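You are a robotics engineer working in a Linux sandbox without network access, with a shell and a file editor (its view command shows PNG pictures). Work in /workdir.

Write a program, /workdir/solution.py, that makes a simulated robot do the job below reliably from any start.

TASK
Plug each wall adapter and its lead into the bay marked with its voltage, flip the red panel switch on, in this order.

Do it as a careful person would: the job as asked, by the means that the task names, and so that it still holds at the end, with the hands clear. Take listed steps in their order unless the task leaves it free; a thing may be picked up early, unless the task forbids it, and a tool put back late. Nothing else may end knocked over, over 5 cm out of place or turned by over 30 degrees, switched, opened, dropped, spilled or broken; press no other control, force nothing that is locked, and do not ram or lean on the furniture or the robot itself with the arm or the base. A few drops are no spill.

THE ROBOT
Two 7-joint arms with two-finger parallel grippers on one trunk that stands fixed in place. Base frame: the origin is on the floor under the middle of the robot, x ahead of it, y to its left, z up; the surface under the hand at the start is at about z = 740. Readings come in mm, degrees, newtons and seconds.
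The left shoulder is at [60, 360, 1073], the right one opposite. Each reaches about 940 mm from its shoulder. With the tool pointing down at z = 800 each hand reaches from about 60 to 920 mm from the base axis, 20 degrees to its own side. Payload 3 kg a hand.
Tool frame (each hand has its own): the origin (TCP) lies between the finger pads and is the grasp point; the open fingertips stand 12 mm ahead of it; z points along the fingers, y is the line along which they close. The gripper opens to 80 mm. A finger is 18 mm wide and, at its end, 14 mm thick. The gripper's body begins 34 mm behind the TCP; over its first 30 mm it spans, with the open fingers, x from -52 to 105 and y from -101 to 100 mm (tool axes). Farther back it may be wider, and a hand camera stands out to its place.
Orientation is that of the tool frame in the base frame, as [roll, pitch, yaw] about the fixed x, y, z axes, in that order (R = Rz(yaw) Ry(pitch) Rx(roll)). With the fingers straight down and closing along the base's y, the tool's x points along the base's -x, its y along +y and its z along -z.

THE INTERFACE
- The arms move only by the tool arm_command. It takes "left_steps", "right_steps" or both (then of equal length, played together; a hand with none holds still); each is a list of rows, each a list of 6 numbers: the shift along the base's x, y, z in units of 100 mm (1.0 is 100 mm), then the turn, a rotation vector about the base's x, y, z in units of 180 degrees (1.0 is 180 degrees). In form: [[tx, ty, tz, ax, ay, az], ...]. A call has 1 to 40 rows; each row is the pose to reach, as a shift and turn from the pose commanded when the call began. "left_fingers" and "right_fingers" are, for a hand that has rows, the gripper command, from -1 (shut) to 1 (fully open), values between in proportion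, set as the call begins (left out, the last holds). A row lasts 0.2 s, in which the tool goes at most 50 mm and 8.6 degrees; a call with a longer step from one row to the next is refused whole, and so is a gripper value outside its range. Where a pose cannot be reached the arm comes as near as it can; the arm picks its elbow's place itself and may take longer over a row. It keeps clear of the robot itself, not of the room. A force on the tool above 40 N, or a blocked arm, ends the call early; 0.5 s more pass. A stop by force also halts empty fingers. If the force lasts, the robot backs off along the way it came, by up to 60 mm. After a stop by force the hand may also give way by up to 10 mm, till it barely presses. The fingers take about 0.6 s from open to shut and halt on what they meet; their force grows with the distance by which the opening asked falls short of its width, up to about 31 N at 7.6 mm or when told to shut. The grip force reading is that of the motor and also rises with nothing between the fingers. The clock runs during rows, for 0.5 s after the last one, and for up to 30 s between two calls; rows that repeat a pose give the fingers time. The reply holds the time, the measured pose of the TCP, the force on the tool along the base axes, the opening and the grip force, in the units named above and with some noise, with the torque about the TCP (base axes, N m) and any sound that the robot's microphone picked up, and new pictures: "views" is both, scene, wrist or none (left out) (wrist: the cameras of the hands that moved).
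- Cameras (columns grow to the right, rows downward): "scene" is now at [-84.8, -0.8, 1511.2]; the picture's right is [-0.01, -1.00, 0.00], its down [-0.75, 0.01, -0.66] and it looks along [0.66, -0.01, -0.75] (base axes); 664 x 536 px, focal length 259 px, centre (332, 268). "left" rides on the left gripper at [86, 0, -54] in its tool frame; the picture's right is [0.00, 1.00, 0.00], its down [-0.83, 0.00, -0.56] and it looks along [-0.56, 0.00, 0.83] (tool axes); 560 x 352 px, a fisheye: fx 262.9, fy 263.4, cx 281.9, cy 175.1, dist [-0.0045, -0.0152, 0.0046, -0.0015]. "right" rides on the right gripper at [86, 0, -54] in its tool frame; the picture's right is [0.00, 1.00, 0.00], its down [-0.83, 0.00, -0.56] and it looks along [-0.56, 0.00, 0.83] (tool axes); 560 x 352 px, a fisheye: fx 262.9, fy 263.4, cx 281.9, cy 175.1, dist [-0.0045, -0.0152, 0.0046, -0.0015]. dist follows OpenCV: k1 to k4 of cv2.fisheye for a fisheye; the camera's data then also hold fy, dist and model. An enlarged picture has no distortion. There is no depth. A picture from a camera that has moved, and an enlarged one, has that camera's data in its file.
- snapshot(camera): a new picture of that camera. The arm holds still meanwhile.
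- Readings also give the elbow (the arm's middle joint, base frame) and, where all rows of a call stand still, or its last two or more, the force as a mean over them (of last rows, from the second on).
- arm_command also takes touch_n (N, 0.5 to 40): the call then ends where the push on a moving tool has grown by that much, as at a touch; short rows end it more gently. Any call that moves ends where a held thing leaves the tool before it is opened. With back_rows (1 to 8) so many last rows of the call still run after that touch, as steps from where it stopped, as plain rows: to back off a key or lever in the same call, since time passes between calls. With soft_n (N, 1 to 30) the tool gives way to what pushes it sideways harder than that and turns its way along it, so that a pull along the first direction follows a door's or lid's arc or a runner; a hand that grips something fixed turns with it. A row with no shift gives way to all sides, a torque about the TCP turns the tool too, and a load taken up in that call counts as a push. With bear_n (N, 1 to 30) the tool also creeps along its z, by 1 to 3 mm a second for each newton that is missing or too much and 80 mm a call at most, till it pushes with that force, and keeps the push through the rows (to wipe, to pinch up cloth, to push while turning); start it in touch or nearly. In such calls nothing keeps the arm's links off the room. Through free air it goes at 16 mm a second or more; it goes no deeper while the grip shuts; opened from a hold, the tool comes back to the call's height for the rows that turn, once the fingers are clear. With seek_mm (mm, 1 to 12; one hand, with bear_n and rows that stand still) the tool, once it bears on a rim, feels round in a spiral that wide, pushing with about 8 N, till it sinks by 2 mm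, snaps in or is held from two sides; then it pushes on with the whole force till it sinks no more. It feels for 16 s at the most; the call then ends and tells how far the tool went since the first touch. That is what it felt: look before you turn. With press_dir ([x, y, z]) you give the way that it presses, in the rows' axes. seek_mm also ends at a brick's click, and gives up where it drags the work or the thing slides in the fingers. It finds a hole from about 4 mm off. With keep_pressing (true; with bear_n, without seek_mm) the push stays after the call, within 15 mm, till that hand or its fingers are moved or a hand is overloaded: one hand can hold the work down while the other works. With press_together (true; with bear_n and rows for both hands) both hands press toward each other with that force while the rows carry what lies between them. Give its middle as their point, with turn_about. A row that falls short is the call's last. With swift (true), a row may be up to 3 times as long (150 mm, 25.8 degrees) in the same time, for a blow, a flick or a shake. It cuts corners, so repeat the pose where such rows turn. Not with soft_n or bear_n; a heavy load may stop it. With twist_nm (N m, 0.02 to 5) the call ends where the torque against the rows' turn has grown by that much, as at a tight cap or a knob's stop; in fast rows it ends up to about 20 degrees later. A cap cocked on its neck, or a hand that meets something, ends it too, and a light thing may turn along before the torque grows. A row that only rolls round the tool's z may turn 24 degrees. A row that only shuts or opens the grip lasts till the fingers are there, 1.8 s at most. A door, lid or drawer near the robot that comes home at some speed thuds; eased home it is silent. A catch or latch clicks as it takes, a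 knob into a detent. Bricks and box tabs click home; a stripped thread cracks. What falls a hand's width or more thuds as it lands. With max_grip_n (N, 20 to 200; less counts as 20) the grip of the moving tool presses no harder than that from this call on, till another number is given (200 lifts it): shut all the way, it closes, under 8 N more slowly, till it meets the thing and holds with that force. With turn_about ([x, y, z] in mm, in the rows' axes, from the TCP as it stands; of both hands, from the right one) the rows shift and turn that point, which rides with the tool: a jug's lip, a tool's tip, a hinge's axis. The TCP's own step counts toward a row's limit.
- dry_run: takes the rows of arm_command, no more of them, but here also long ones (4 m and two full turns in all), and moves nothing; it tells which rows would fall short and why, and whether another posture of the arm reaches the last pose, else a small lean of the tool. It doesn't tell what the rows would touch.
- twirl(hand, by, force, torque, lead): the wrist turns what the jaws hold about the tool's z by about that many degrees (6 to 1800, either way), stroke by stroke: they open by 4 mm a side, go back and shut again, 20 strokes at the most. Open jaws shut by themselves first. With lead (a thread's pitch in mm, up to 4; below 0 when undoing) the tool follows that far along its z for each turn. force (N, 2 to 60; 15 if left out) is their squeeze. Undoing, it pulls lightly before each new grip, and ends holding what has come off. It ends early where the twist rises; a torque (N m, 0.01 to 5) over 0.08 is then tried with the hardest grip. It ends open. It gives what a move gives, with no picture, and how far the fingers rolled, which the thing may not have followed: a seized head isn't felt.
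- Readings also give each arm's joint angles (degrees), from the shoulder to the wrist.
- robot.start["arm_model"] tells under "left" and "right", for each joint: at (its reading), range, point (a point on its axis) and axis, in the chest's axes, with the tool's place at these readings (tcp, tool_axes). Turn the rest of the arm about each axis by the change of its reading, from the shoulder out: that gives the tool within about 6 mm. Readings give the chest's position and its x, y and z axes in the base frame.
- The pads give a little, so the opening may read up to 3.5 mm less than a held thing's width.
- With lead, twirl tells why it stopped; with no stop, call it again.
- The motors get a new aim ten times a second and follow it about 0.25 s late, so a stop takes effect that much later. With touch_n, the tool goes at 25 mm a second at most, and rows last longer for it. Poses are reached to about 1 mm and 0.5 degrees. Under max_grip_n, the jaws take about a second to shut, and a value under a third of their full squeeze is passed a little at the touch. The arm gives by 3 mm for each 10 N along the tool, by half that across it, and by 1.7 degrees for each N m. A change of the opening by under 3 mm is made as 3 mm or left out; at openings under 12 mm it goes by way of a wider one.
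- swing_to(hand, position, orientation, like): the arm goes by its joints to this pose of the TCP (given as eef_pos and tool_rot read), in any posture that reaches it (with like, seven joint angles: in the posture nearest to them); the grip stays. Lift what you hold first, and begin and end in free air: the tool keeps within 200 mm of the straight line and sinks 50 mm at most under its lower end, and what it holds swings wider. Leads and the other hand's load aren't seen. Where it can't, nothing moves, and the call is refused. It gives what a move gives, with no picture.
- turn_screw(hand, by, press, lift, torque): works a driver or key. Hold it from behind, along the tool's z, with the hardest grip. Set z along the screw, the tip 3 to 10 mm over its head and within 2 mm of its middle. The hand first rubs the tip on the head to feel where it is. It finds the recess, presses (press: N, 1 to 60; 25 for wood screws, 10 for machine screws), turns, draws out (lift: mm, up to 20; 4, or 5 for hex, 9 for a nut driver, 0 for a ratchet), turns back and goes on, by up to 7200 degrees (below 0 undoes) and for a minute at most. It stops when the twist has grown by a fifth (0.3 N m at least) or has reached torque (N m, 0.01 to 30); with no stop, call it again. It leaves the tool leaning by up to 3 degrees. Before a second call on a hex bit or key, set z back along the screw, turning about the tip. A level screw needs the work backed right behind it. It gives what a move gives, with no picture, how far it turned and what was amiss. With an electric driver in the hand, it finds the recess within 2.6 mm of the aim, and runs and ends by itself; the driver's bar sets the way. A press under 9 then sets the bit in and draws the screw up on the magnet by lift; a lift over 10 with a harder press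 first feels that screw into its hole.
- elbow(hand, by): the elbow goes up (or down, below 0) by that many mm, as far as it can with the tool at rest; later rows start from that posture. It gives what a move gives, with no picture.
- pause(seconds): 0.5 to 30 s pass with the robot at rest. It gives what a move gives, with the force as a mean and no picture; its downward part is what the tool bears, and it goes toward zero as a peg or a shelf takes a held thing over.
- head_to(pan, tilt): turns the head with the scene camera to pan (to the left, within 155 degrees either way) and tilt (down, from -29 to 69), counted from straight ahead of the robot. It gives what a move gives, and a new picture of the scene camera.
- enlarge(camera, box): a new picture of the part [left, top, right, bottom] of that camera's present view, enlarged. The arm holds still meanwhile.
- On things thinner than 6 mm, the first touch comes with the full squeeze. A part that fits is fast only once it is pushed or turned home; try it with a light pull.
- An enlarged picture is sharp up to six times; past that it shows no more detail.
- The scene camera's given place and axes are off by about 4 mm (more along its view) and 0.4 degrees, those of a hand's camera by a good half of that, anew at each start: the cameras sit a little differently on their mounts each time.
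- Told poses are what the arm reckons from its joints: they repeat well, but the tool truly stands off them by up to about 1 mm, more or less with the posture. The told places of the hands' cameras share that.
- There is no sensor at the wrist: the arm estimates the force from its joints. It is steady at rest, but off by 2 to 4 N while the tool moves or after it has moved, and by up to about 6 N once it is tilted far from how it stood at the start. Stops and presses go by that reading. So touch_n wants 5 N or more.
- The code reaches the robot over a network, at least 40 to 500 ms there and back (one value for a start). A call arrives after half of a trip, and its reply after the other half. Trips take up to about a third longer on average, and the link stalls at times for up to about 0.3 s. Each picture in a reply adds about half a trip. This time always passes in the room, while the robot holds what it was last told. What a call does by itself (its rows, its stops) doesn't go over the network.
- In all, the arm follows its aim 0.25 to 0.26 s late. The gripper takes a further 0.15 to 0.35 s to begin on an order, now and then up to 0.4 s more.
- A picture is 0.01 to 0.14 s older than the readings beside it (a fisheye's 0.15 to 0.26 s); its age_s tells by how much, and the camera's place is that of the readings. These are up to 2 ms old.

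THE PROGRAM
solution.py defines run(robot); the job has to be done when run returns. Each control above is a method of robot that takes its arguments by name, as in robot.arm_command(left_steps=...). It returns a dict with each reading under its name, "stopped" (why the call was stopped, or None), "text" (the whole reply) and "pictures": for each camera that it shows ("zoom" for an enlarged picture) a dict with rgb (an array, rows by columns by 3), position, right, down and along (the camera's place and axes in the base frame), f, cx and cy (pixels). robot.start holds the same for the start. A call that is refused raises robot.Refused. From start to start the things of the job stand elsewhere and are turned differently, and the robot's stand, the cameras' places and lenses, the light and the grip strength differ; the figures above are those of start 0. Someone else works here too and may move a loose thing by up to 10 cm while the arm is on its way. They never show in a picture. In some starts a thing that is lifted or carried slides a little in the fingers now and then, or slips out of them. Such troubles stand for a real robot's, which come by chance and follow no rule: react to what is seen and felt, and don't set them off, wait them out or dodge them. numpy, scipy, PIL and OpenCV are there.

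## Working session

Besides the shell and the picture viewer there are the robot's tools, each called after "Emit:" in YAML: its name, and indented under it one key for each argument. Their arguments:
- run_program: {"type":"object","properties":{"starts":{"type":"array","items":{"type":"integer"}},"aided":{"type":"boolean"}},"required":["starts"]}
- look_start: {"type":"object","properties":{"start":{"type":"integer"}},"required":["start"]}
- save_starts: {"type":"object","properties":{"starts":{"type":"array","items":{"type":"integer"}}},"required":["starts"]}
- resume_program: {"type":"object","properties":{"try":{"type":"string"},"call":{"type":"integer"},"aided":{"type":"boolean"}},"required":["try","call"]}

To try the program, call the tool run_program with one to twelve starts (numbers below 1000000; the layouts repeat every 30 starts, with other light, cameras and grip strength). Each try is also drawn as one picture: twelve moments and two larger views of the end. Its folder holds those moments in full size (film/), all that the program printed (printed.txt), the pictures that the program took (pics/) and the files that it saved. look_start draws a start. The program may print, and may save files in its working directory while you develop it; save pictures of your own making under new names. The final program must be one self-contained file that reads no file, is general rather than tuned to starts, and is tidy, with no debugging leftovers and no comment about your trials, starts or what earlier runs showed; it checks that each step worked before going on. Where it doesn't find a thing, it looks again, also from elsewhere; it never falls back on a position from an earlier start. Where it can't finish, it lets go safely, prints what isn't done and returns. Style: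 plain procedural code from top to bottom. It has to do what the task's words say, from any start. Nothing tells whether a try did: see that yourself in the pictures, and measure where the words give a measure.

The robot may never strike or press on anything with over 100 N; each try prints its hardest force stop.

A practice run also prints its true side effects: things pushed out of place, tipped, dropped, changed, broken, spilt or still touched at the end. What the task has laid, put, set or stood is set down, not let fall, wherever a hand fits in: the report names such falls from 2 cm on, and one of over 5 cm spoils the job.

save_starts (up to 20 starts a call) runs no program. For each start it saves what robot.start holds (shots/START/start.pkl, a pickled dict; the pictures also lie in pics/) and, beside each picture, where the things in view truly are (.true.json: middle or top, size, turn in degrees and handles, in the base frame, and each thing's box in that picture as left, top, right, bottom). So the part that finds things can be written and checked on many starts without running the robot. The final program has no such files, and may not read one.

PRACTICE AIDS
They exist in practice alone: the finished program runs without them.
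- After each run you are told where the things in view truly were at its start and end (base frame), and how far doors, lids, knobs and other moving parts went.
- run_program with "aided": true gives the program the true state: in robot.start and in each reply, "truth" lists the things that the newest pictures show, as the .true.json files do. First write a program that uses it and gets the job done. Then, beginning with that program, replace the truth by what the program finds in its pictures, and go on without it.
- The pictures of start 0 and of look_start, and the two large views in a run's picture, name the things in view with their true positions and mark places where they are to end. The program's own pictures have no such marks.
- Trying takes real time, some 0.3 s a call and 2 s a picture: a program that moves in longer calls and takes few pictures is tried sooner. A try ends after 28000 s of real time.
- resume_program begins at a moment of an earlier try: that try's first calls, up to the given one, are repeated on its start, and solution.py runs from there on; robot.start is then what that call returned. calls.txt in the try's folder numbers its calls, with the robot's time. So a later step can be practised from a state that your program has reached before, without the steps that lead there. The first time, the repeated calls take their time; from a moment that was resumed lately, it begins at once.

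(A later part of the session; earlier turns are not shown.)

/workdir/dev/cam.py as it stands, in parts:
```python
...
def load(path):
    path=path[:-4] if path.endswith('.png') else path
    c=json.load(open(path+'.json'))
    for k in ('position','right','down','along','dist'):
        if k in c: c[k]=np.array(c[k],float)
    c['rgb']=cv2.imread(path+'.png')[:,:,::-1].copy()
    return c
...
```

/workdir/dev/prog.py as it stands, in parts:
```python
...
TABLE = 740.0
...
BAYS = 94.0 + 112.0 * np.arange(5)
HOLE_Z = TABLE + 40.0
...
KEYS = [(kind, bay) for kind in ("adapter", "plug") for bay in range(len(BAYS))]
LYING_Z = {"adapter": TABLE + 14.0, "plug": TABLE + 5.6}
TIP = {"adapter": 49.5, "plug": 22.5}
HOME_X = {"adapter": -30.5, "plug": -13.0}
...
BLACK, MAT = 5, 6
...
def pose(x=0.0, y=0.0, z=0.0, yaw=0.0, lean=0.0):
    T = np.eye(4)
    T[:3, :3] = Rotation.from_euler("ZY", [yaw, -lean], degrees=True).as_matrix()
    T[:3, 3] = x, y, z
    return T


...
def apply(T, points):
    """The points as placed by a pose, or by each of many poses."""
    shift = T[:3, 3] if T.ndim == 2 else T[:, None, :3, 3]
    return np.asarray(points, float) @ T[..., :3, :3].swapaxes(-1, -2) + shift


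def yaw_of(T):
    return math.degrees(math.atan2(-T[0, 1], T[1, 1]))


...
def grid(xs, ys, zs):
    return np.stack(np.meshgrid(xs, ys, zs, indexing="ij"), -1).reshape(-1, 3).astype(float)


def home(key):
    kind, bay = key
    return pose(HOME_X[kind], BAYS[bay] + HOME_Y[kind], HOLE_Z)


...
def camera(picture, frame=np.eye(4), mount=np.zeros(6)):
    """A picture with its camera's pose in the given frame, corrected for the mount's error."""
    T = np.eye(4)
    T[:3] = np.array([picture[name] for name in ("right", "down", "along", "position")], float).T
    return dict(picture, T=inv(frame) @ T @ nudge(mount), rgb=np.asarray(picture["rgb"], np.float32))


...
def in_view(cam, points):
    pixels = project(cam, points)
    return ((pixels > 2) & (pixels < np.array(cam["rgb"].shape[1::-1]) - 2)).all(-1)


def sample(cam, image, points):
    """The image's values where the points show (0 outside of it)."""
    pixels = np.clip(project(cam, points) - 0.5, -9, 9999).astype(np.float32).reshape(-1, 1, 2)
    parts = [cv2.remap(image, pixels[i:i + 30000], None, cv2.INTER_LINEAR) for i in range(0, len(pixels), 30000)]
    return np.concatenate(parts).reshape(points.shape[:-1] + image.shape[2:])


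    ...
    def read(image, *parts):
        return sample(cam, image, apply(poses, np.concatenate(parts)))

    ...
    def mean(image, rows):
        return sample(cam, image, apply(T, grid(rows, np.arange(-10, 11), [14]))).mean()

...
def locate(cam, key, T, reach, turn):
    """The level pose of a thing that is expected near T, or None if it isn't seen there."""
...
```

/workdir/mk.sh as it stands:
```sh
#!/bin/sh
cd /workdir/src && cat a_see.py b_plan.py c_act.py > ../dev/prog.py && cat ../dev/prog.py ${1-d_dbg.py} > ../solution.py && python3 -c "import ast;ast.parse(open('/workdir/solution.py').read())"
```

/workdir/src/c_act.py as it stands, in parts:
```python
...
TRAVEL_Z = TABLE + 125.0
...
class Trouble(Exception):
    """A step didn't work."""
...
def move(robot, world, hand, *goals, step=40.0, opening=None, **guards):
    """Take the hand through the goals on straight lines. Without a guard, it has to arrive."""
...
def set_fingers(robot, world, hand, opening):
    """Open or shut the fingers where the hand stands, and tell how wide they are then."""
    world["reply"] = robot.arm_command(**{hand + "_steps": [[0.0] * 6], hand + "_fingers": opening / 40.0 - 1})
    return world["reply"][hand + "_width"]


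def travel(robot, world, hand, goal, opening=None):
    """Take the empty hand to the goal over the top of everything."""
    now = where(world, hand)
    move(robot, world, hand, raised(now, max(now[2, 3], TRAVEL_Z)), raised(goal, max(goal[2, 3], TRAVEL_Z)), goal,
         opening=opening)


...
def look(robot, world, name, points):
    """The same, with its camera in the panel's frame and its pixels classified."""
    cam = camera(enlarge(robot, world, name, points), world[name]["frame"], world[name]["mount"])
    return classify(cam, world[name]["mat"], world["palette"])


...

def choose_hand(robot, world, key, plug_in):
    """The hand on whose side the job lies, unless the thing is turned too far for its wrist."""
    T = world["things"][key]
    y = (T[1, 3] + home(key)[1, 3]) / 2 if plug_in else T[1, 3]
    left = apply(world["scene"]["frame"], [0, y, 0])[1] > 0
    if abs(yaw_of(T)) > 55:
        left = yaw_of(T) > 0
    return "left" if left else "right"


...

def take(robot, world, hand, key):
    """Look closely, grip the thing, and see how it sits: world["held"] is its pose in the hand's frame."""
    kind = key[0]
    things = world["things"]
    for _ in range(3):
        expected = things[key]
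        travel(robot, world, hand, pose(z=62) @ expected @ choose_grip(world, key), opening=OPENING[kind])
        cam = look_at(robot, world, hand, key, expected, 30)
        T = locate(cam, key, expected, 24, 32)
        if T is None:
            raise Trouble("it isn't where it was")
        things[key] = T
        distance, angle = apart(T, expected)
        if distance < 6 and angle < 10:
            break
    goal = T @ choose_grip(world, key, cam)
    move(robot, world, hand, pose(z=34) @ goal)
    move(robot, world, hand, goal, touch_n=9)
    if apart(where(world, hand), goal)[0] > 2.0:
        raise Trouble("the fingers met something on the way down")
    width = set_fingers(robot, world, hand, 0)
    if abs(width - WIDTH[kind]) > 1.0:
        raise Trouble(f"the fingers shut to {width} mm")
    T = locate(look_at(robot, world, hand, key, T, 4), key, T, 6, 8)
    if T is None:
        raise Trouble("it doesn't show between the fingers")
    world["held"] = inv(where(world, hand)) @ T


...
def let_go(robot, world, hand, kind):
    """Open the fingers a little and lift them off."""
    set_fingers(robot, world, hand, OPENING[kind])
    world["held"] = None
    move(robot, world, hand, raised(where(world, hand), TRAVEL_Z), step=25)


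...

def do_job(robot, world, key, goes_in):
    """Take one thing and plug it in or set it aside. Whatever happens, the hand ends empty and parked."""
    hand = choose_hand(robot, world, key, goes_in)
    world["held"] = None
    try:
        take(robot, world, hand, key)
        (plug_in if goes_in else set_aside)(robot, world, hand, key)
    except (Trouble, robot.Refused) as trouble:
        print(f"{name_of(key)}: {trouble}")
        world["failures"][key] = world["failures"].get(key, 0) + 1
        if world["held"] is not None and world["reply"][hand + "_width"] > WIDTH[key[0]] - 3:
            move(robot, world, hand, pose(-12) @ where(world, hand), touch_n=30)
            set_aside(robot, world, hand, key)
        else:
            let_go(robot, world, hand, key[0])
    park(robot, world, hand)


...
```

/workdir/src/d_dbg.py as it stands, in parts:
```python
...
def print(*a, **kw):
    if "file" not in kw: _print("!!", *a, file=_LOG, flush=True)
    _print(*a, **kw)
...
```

View /workdir/dev/m.png

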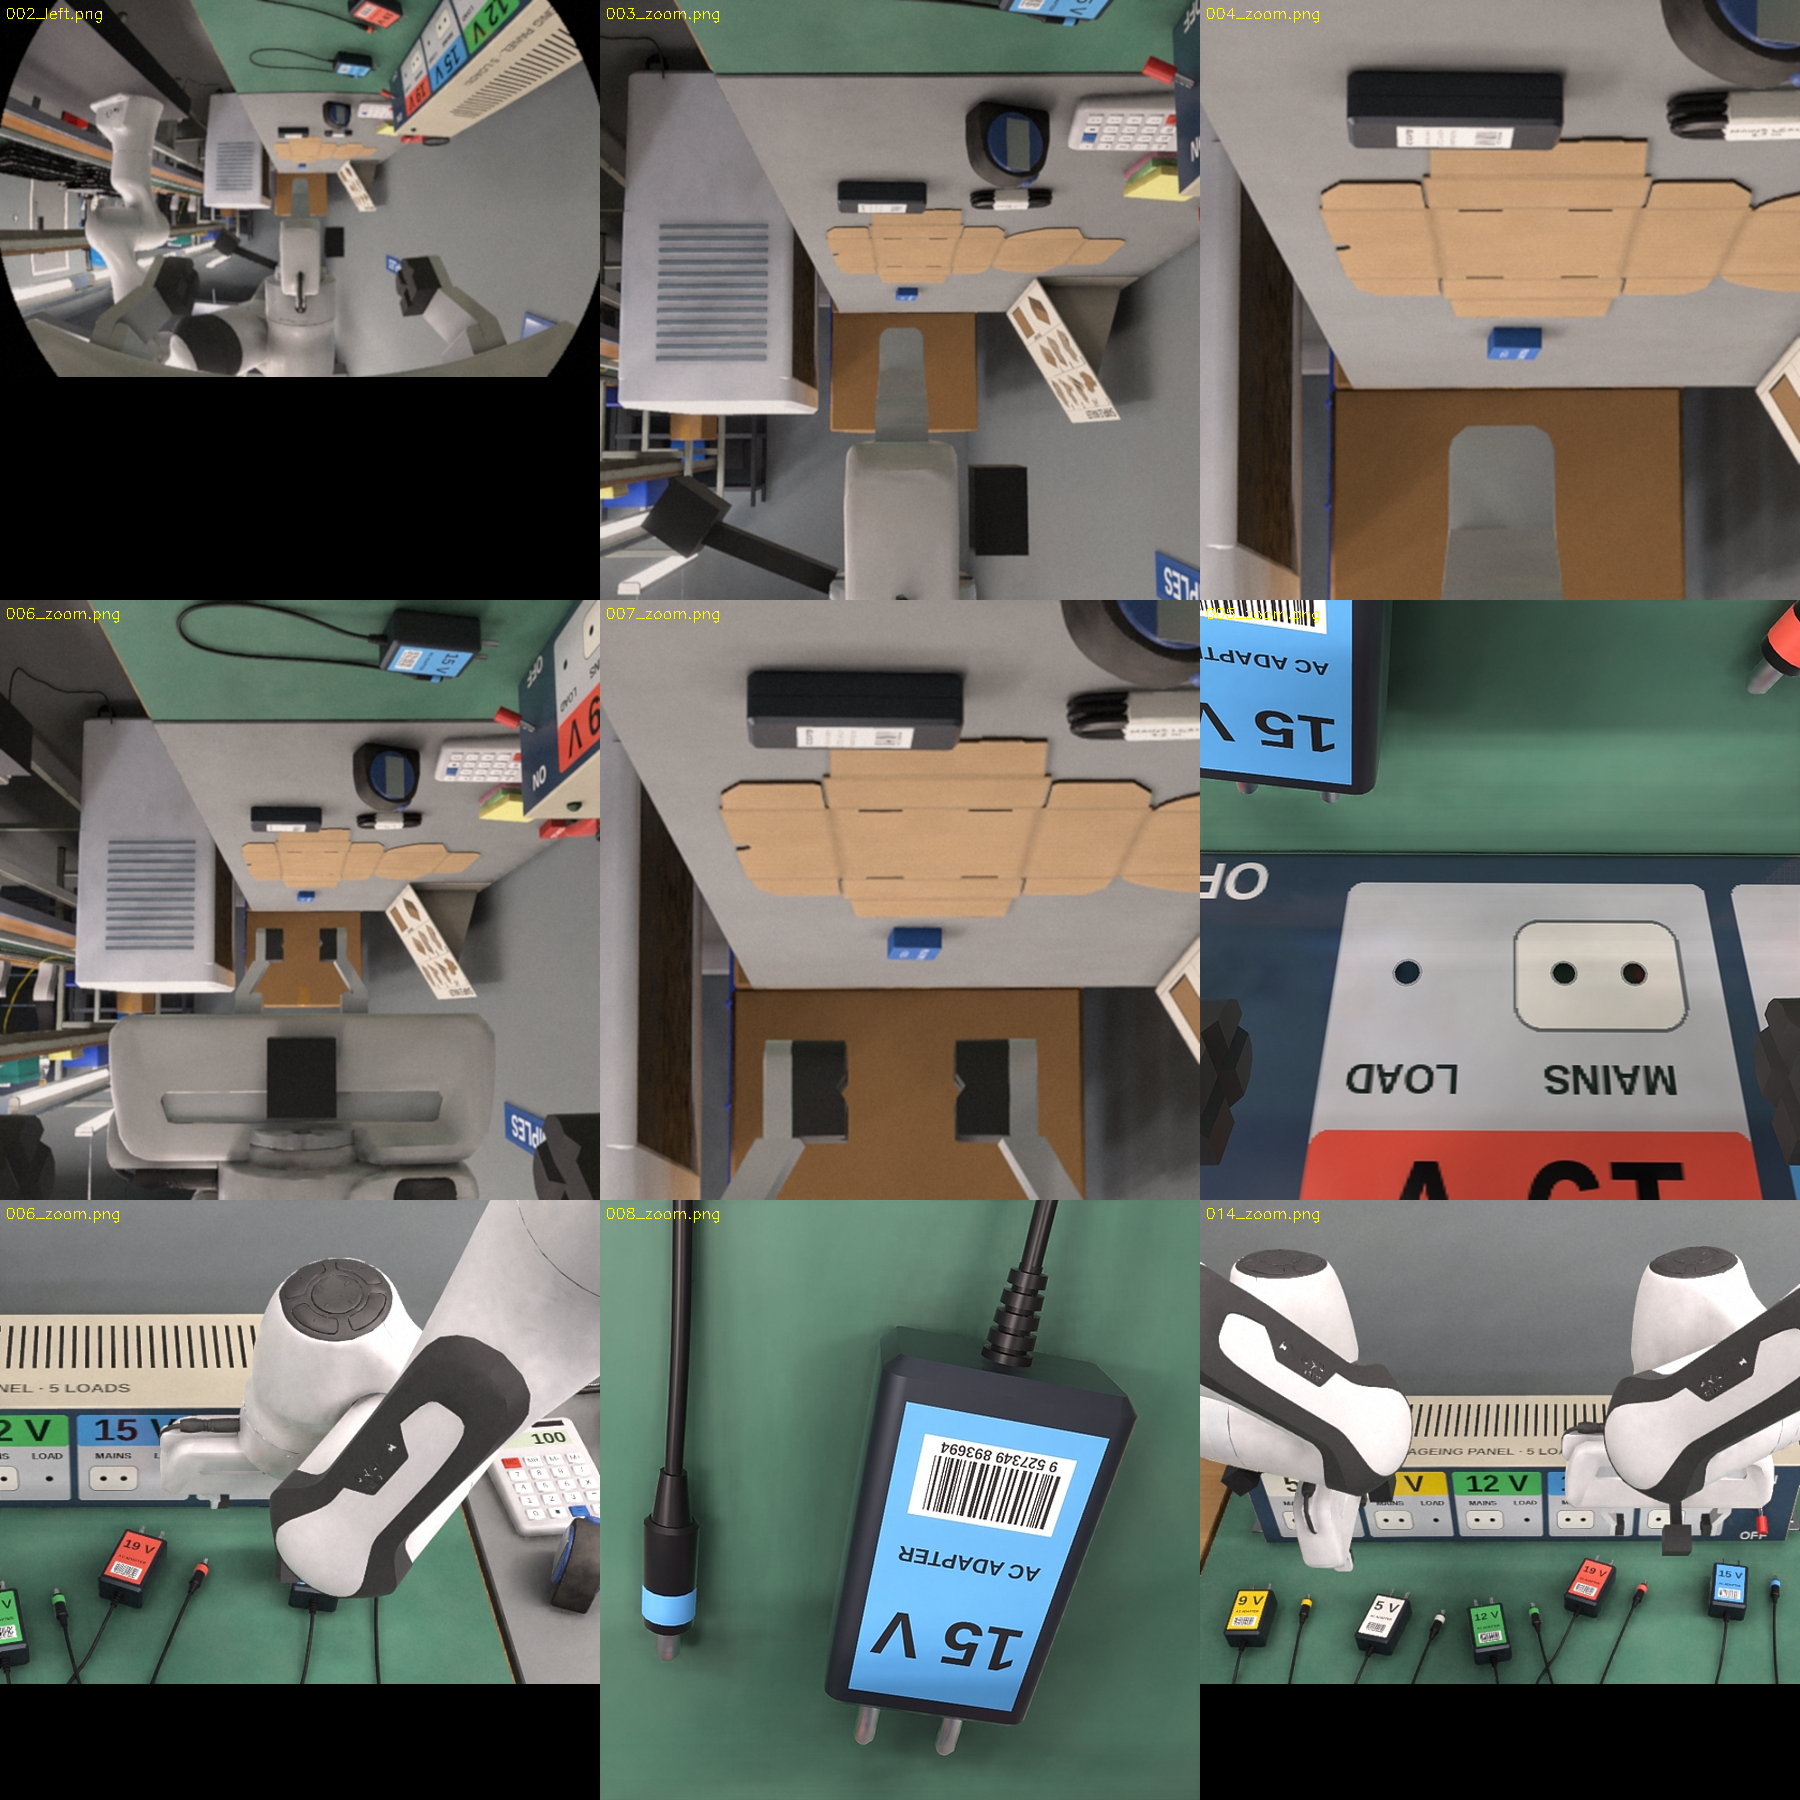

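```bash
cd /workdir/src && cat > b_plan.py <<'E'


def trace_lead(cam, plug):
    """Follow the lead from a lying plug: poses along it that point back to the plug, and how clear each is."""
    step, bends = 5.0, np.radians(np.arange(-12, 13, 3))
    paths = np.array([[[*apply(plug, [-TIP["plug"], 0, 0])[:2], math.radians(yaw_of(plug)), 0.0]]])
    totals = np.zeros(1)
    for _ in range(40):
        paths, bend = np.repeat(paths, len(bends), 0), np.tile(bends, len(paths))
        heading = paths[:, -1, 2] + bend
        c, s = np.cos(heading), np.sin(heading)
        spot = np.stack([paths[:, -1, 0] - step * c, paths[:, -1, 1] - step * s, 0 * c + LYING_Z["lead"]], 1)
        left, middle, right = (sample(cam, cam["level"], spot + off * np.stack([-s, c, 0 * c], 1)) for off in (3.5, 0, -3.5))
        clear = np.clip((np.minimum(left, right) - middle) / 0.5, 0, 1)
        totals = np.repeat(totals, len(bends)) + clear + 0.3 * (middle < -0.4) - 4 * bend ** 2
        paths = np.concatenate([paths, np.c_[spot[:, :2], heading, clear][:, None]], 1)
        order = np.argsort(-totals)
        _, first = np.unique(np.round(paths[order, -1, :3] * [2, 2, 15]), axis=0, return_index=True)
        keep = order[np.sort(first)[:150]]
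        paths, totals = paths[keep], totals[keep]
    return [(pose(x, y, LYING_Z["lead"], math.degrees(heading)), clear) for x, y, heading, clear in paths[0]]


# ---------------------------------------------------------------- planning

# Grips, best first: how far behind the thing's middle the TCP goes, and how far the hand leans
GRIPS = {"adapter": [(back, lean) for lean in (30, 38, 46) for back in (10, 17, 3, 23)],
         "plug": [(back, lean) for lean in (25, 33, 41) for back in (5.5, 3, 8)],
         "lead": [(0, 0), (4, 12), (5, 25)]}
OPENING = {"adapter": 53.0, "plug": 18.0, "lead": 14.0}
WIDTH = {"adapter": 41.8, "plug": 9.7}
TIPS_Z = {"adapter": TABLE + 3.5, "plug": TABLE + 0.3, "lead": TABLE}
LANE_X = -150.0

# What stands fixed, as boxes (x from, x to, y from, y to, top): panel, switch, the things beside the mat
FIXED = [(0, 250, -40, 610, TABLE + 124), (-38, 0, -7, 7, TABLE + 70),
         (-600, 300, -900, -135, TABLE + 70), (-600, 300, 725, 1500, TABLE + 40)]
# The things as such boxes, in their own frames
SHAPE = {"adapter": [(-35, 30, -19, 19, 14), (-49, 49, -11, 11, 4)], "plug": [(-22, 22, -6, 6, 6)]}


def hand_points(opening):
    """Points on the underside of a hand: fingers, body and camera."""
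    def pair(ys):
        return np.r_[opening / 2 + np.array(ys), -opening / 2 - np.array(ys)]

    across = np.arange(-100, 101, 8)
    return np.concatenate([
        grid([-9, 0, 9], pair([0, 7, 14]), [-12, -3, 6]), grid([-10, 0, 10], pair([0, 10, 20]), [14]),
        grid([-10, 0, 10], pair([0, 13, 25]), [21]), grid([-22, -11, 0, 11, 22], across, [34]),
        grid([-27, 27], across, [45]), grid([-32, 32], across, [60, 80, 100]),
        grid([-52, -40], [-18, 0, 18], [47, 65, 83]),
        *(grid([x], [-14, 0, 14], [z]) for x, z in ((97, 49), (85, 55), (74, 61), (104, 60), (111, 70), (50, 78)))])


HAND_POINTS = {kind: hand_points(opening) for kind, opening in OPENING.items()}
BODY_POINTS = {"plug": grid(np.arange(-22, 23, 4), [-6, 6], [-5.5]),
               "adapter": np.r_[grid(np.linspace(-36, 30, 12), np.linspace(-21, 21, 7), [-14]),
                                grid([-49, -42, 40, 49], [-12, 0, 12], [-4])]}


def gap(points, boxes):
    """The least distance from the points to boxes that reach down to the table."""
    boxes = np.array(boxes, float)[:, None]
    x = np.maximum(boxes[..., 0] - points[:, 0], points[:, 0] - boxes[..., 1])
    y = np.maximum(boxes[..., 2] - points[:, 1], points[:, 1] - boxes[..., 3])
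    return norm(np.maximum([x, y, points[:, 2] - boxes[..., 4]], 0), axis=0).min()


def is_lying(T):
    return T[2, 3] < HOLE_Z - 10


def touched(points, things, but, margin):
    """The keys of the lying things that the points come too near to, with "fixed" for all that can't give way."""
    hit = {"fixed"} if gap(points, FIXED) < 3 else set()
    for key, T in things.items():
        if key != but and gap(apply(inv(T), points), SHAPE[key[0]]) < (margin if is_lying(T) else max(margin, 4)):
            hit.add(key if is_lying(T) else "fixed")
    return hit


def grip_of(kind, back, lean):
    """The hand's pose in the frame of the thing that it holds."""
    drop = 12 * math.cos(math.radians(lean)) + 9 * math.sin(math.radians(lean))
    return pose(-back, 0, TIPS_Z[kind] + drop - LYING_Z[kind], 0, lean)


def possible_grips(key, T, things, margin=0.5):
    """The grips on a thing at T that nothing fixed prevents, each with the lying things that are in its way."""
    for choice in GRIPS[key[0]]:
        grip = grip_of(key[0], *choice)
        hit = touched(apply(T @ grip, HAND_POINTS[key[0]]), things, key, margin)
        if "fixed" not in hit:
            yield grip, hit


def easiest_grip(key, things):
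    return min(possible_grips(key, things[key], things), key=lambda option: len(option[1]), default=(None, None))


def must_move_first(key, things):
    """The lying things that have to make way before this one can go into its socket."""
    kind, bay = key
    first = set()
    if is_lying(things[key]):
        for T in (home(key), home(key) @ pose(-TIP[kind] - HOME_X[kind] - 6)):
            first |= touched(apply(T, BODY_POINTS[kind]), things, key, 5)
            first |= touched(apply(T @ grip_of(kind, *GRIPS[kind][0]), HAND_POINTS[kind]), things, key, 0.5)
    if kind == "adapter":
        for other, T in things.items():
            turns = (-45, 0, 45) if other == ("plug", bay) else (-12, 12)
            if other != key and is_lying(T) and abs(T[1, 3] - home(key)[1, 3]) < 135:
                if not all(any(possible_grips(other, T @ pose(yaw=turn), {key: home(key)}, 8)) for turn in turns):
                    first.add(other)
    return first - {"fixed"}


def first_step(key, world, chain=()):
    """What to take hold of first in order to get this thing moving, and how many steps that takes in all."""
    grip, hit = easiest_grip(key, world["things"])
    failures = world["failures"]
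    options = []
    if grip is not None and not hit:
        options.append((1 + failures.get(key, 0), key))
    for other in (hit or set()) - set(chain):
        steps, step = first_step(other, world, chain + (key,))
        options.append((steps + len(hit), step))
    if key[0] == "plug" and is_lying(world["things"][key]):
        options.append((2.5 + failures.get(("lead", key[1]), 0), ("lead", key[1])))
    return min(options, default=(math.inf, key))


def next_job(world):
    """What to take next and whether it goes into its socket (else it makes way), or None if nothing can be done."""
    things = world["things"]
    jobs = []
    for bay in range(len(BAYS)):
        key = next((key for key in (("adapter", bay), ("plug", bay)) if key not in world["plugged"]), None)
        if key not in things:
            continue
        first = must_move_first(key, things)
        buried = [other for other, T in things.items() if other[1] != bay and other not in first
                  and is_lying(T) and -230 < T[0, 3] and abs(T[1, 3] - BAYS[bay]) < 50]
        for other in first or [key]:
            steps, step = first_step(other, world)
            cost = steps + len(first) + (3 + 0.8 * len(buried)) * (key[0] == "adapter") - 1.5 * (bay == world["bay"])
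            if steps < 7:
                jobs.append((cost, bay, step, step == key and not first))
    if not jobs:
        return None
    _, world["bay"], key, goes_in = min(jobs)
    return key, goes_in


def black_share(cams, points):
    """The share of these points of the table that lie under leads or other things."""
    cam = max(cams, key=lambda cam: in_view(cam, points).sum())
    return sample(cam, cam["classes"][BLACK], points).mean()


def footprint(kind, T, xs, ys):
    """Points of the table, to both sides of a thing's axis."""
    return apply(T, grid(xs, np.r_[ys, -np.array(ys)], [TABLE + 2 - LYING_Z[kind]]))


def free_spot(world, key, grip):
    """A place on the mat where the thing is in nobody's way and can be taken again."""
    kind, bay = key
    others = {other: T for other, T in world["things"].items() if other != key}
    hands = [np.zeros((1, 3))]
    for other, T in others.items():
        its_grip = easiest_grip(other, others)[0] if is_lying(T) else None
        if its_grip is not None:
            hands.append(apply(T @ its_grip, HAND_POINTS[other[0]]))
    hands = np.concatenate(hands)
    spots = grid(LANE_X - np.arange(0, 121, 10), np.arange(-30, 640, 6), [LYING_Z[kind]])
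    cost = norm(spots[:, :2] - [LANE_X, world["things"][key][1, 3]], axis=1)
    cost += 50 * (bay != world["bay"]) * (np.abs(spots[:, 1] - BAYS[world["bay"]]) < 60) * (spots[:, 0] > -250)
    options = []
    for i in np.argsort(cost):
        T = pose(*spots[i])
        if (touched(apply(T, BODY_POINTS[kind]), others, key, 15) or gap(apply(inv(T), hands), SHAPE[kind]) < 3
                or touched(apply(T @ grip, HAND_POINTS[kind]), others, key, 3)):
            continue
        under = footprint(kind, T, np.arange(-TIP[kind], TIP[kind], 3), np.arange(1, OPENING[kind] / 2 + 16, 2))
        options.append((cost[i] + 300 * black_share(world["survey"], under), T))
        if len(options) == 60:
            break
    return min(options, key=lambda option: option[0])[1] if options else None
E
python3 - <<'E'
s=open('a_see.py').read()
s=s.replace('"plug": TABLE + 5.6}','"plug": TABLE + 5.6, "lead": TABLE + 1.6}')
open('a_see.py','w').write(s)
s=open('c_act.py').read()
a=s.index('def choose_hand'); b=s.index('def take(')
s=s[:a]+'''def choose_hand(world, key, goes_in):
    """The hand on whose side the job lies, unless the thing is turned too far for its wrist."""
    T = world["things"][("plug", key[1]) if key[0] == "lead" else key]
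    y = (T[1, 3] + home(key)[1, 3]) / 2 if goes_in else T[1, 3]
    left = apply(world["scene"]["frame"], [0, y, 0])[1] > 0
    if abs(yaw_of(T)) > 55:
        left = yaw_of(T) > 0
    return "left" if left else "right"


def choose_grip(world, key, cams):
    """The best free grip on a thing, with the fingertips off the leads if that can be."""
    kind = key[0]
    T = world["things"][key]
    options = []
    for rank, (grip, hit) in enumerate(possible_grips(key, T, world["things"], 0.01)):
        under = footprint(kind, T, grip[0, 3] + np.arange(-6, 14), np.arange(WIDTH[kind] / 2 + 4, OPENING[kind] / 2 + 15))
        if not hit:
            options.append((0.01 * rank + black_share(cams, under) * (kind == "plug"), grip))
    if not options:
        raise Trouble("there is no room for the hand")
    return min(options, key=lambda option: option[0])[1]


'''+s[b:]
s=s.replace('choose_grip(world, key), opening','choose_grip(world, key, world["survey"]), opening').replace('choose_grip(world, key, cam)','choose_grip(world, key, [cam])').replace('choose_hand(robot, world, key, goes_in)','choose_hand(world, key, goes_in)')
s=s.replace('def do_job(','''def place_to_pinch(world, key, cam):
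    """The hand's pose for pinching a plug's lead where it lies free and runs toward the panel."""
    options = []
    for i, (T, clear) in enumerate(trace_lead(cam, world["things"]["plug", key[1]])):
        grip = next((grip for grip, hit in possible_grips(key, T, world["things"], 3) if not hit), None)
        if grip is not None and clear > 0.5 and T[0, 3] > -300 and abs(yaw_of(T)) < 60:
            crowd = black_share([cam], footprint("lead", T, np.arange(-12, 13), np.arange(4, 23)))
            options.append((i + 500 * crowd + 30 * grip[2, 0], T @ grip))
    if not options:
        raise Trouble("no free stretch of it shows")
    return min(options, key=lambda option: option[0])[1]


def pull_lead(robot, world, hand, key):
    """Draw a plug that the hand can't get at away from the panel by its lead."""
    plug = world["things"]["plug", key[1]]
    region = grid(plug[0, 3] + np.array([-200, 25]), plug[1, 3] + np.array([-90, 90]), [TABLE])
    travel(robot, world, hand, pose(min(plug[0, 3] - 110, LANE_X), plug[1, 3], TRAVEL_Z + 30, 0, 25), opening=80)
    cam = look(robot, world, hand, region)
    found = locate(cam, ("plug", key[1]), plug, 12, 20)
    plug = world["things"]["plug", key[1]] = plug if found is None else found
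    goal = place_to_pinch(world, key, cam)
    travel(robot, world, hand, pose(z=34) @ goal, opening=OPENING["lead"])
    move(robot, world, hand, goal, touch_n=8)
    width = set_fingers(robot, world, hand, 0)
    if not 0.7 < width < 5:
        raise Trouble(f"the fingers shut to {width} mm")
    x, y, z = goal[:3, 3]
    end = pose(x - np.clip(plug[0, 3] - LANE_X, 40, x + 330), y, z + 4, 0, math.degrees(math.asin(goal[2, 0])))
    move(robot, world, hand, pose(z=4) @ goal, end, touch_n=12)
    let_go(robot, world, hand, "lead")


def do_job(''')
s=s.replace('''        take(robot, world, hand, key)
        (plug_in if goes_in else set_aside)(robot, world, hand, key)
''','''        if key[0] == "lead":
            pull_lead(robot, world, hand, key)
        else:
            take(robot, world, hand, key)
            (plug_in if goes_in else set_aside)(robot, world, hand, key)
''')
open('c_act.py','w').write(s)
E
/workdir/mk.sh; cd ../dev; cat > t12.py <<'E'
import json,time
from prog import *
names=['nineteen','fifteen','twelve','nine','five']; N=['19','15','12','9','5']
KN={'adapter':'wall adapter','plug':'barrel plug'}
import prog
prog.black_share=lambda w,p:0
for s in range(20):
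    th={t['name']:t for t in json.load(open(f'/workdir/shots/{s}/pics/000_scene.true.json'))['things']}
    px,py,_=th['red panel switch']['pivot']
    w={'things':{},'plugged':set(),'failures':{},'bay':None,'survey':None}
    for k in KEYS:
        t=th[names[k[1]]+' volt '+KN[k[0]]]
        w['things'][k]=pose(t['centre'][0]-px,t['centre'][1]-py,LYING_Z[k[0]],t['yaw']+90)
    out=[];t0=time.time()
    for i in range(30):
        j=next_job(w)
        if j is None: break
        k,pi=j
        if pi: w['things'][k]=home(k); w['plugged'].add(k)
        elif k[0]=='lead': T=w['things']['plug',k[1]]; w['things']['plug',k[1]]=pose(min(-150,T[0,3]-40),T[1,3],T[2,3])
        else: w['things'][k]=free_spot(w,k,easiest_grip(k,w['things'])[0])
        out.append((k[0][0].upper() if pi else k[0][0])+N[k[1]]+('' if pi or k[0]=='lead' else '(%d,%d)'%tuple(w['things'][k][:2,3])))
    print(s,len(w['plugged']),len(out),' '.join(out),round(time.time()-t0,1))
E
python3 t12.py
```

```text
0 10 12 A5 P5 p19(-150,150) A19 P19 A15 P15 A12 P12 p9(-150,540) A9 P9 0.3
1 10 14 p12(-150,276) A12 P12 a19(-180,144) A15 P15 p19(-150,84) A19 P19 p9(-150,534) A5 P5 A9 P9 0.5
2 10 15 p12(-150,276) A12 P12 a5(-150,438) A9 P9 A5 P5 a19(-150,210) a15(-150,96) p19(-200,144) A15 P15 A19 P19 0.7
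3 10 14 p12(-150,276) A12 P12 p19(-160,156) A19 P19 A15 P15 a9(-150,606) p9(-150,546) A5 P5 A9 P9 0.5
4 10 15 p12(-150,288) A12 P12 a19(-150,270) A15 P15 p19(-150,174) A19 P19 a9(-150,606) A5 P5 p9(-150,546) A9 P9 0.5
5 10 15 p12(-150,288) A12 P12 a9(-150,540) A5 P5 A9 P9 a15(-150,78) a19(-150,222) p19(-150,162) A19 P19 A15 P15 0.6
6 10 12 a15(-150,24) A19 P19 p12(-150,282) A15 P15 A12 P12 A9 P9 A5 P5 0.3
7 10 15 A15 P15 p19(-150,174) A19 P19 p12(-150,276) p5(-150,402) A12 P12 a9(-150,606) p9(-170,480) A5 P5 A9 P9 0.6
8 10 12 p19(-150,174) A19 P19 A15 P15 p12(-150,276) A12 P12 A9 P9 A5 P5 0.3
9 10 14 p5(-200,396) A12 P12 p9(-150,558) A5 P5 A9 P9 a19(-150,270) A15 P15 p19(-150,174) A19 P19 0.4
10 10 13 A5 P5 A9 P9 p12(-150,282) A12 P12 a15(-180,30) p19(-160,126) A19 P19 A15 P15 0.4
11 10 12 A12 P12 A19 P19 A15 P15 a9(-150,606) p9(-150,516) A5 P5 A9 P9 0.3
12 10 14 A5 a12(-150,330) P5 A9 P9 p12(-170,276) A12 P12 a19(-150,270) A15 P15 p19(-150,174) A19 P19 0.4
13 10 12 A12 P12 A15 P15 p19(-150,168) A19 P19 A5 P5 p9(-150,528) A9 P9 0.3
14 10 14 a19(-150,204) A15 P15 p19(-150,144) A19 P19 p9(-190,606) A5 P5 A9 P9 p12(-150,276) A12 P12 0.5
15 10 14 a19(-150,198) A15 P15 A19 P19 p12(-150,276) A12 P12 a9(-150,606) p9(-150,516) A5 P5 A9 P9 0.5
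16 10 15 p12(-150,276) A12 P12 a9(-150,552) A5 P5 p9(-150,492) A9 P9 a19(-160,210) p19(-160,144) A15 P15 A19 P19 0.6
17 10 12 p12(-150,276) A12 P12 A15 P15 p19(-160,156) A19 P19 A5 P5 A9 P9 0.3
18 10 12 A15 P15 A19 P19 p9(-150,564) A5 P5 A9 P9 p12(-150,276) A12 P12 0.3
19 10 15 p12(-150,276) A12 P12 p19(-150,126) l15 A19 P19 A15 P15 a9(-150,606) p9(-150,528) A5 P5 A9 P9 0.5
```

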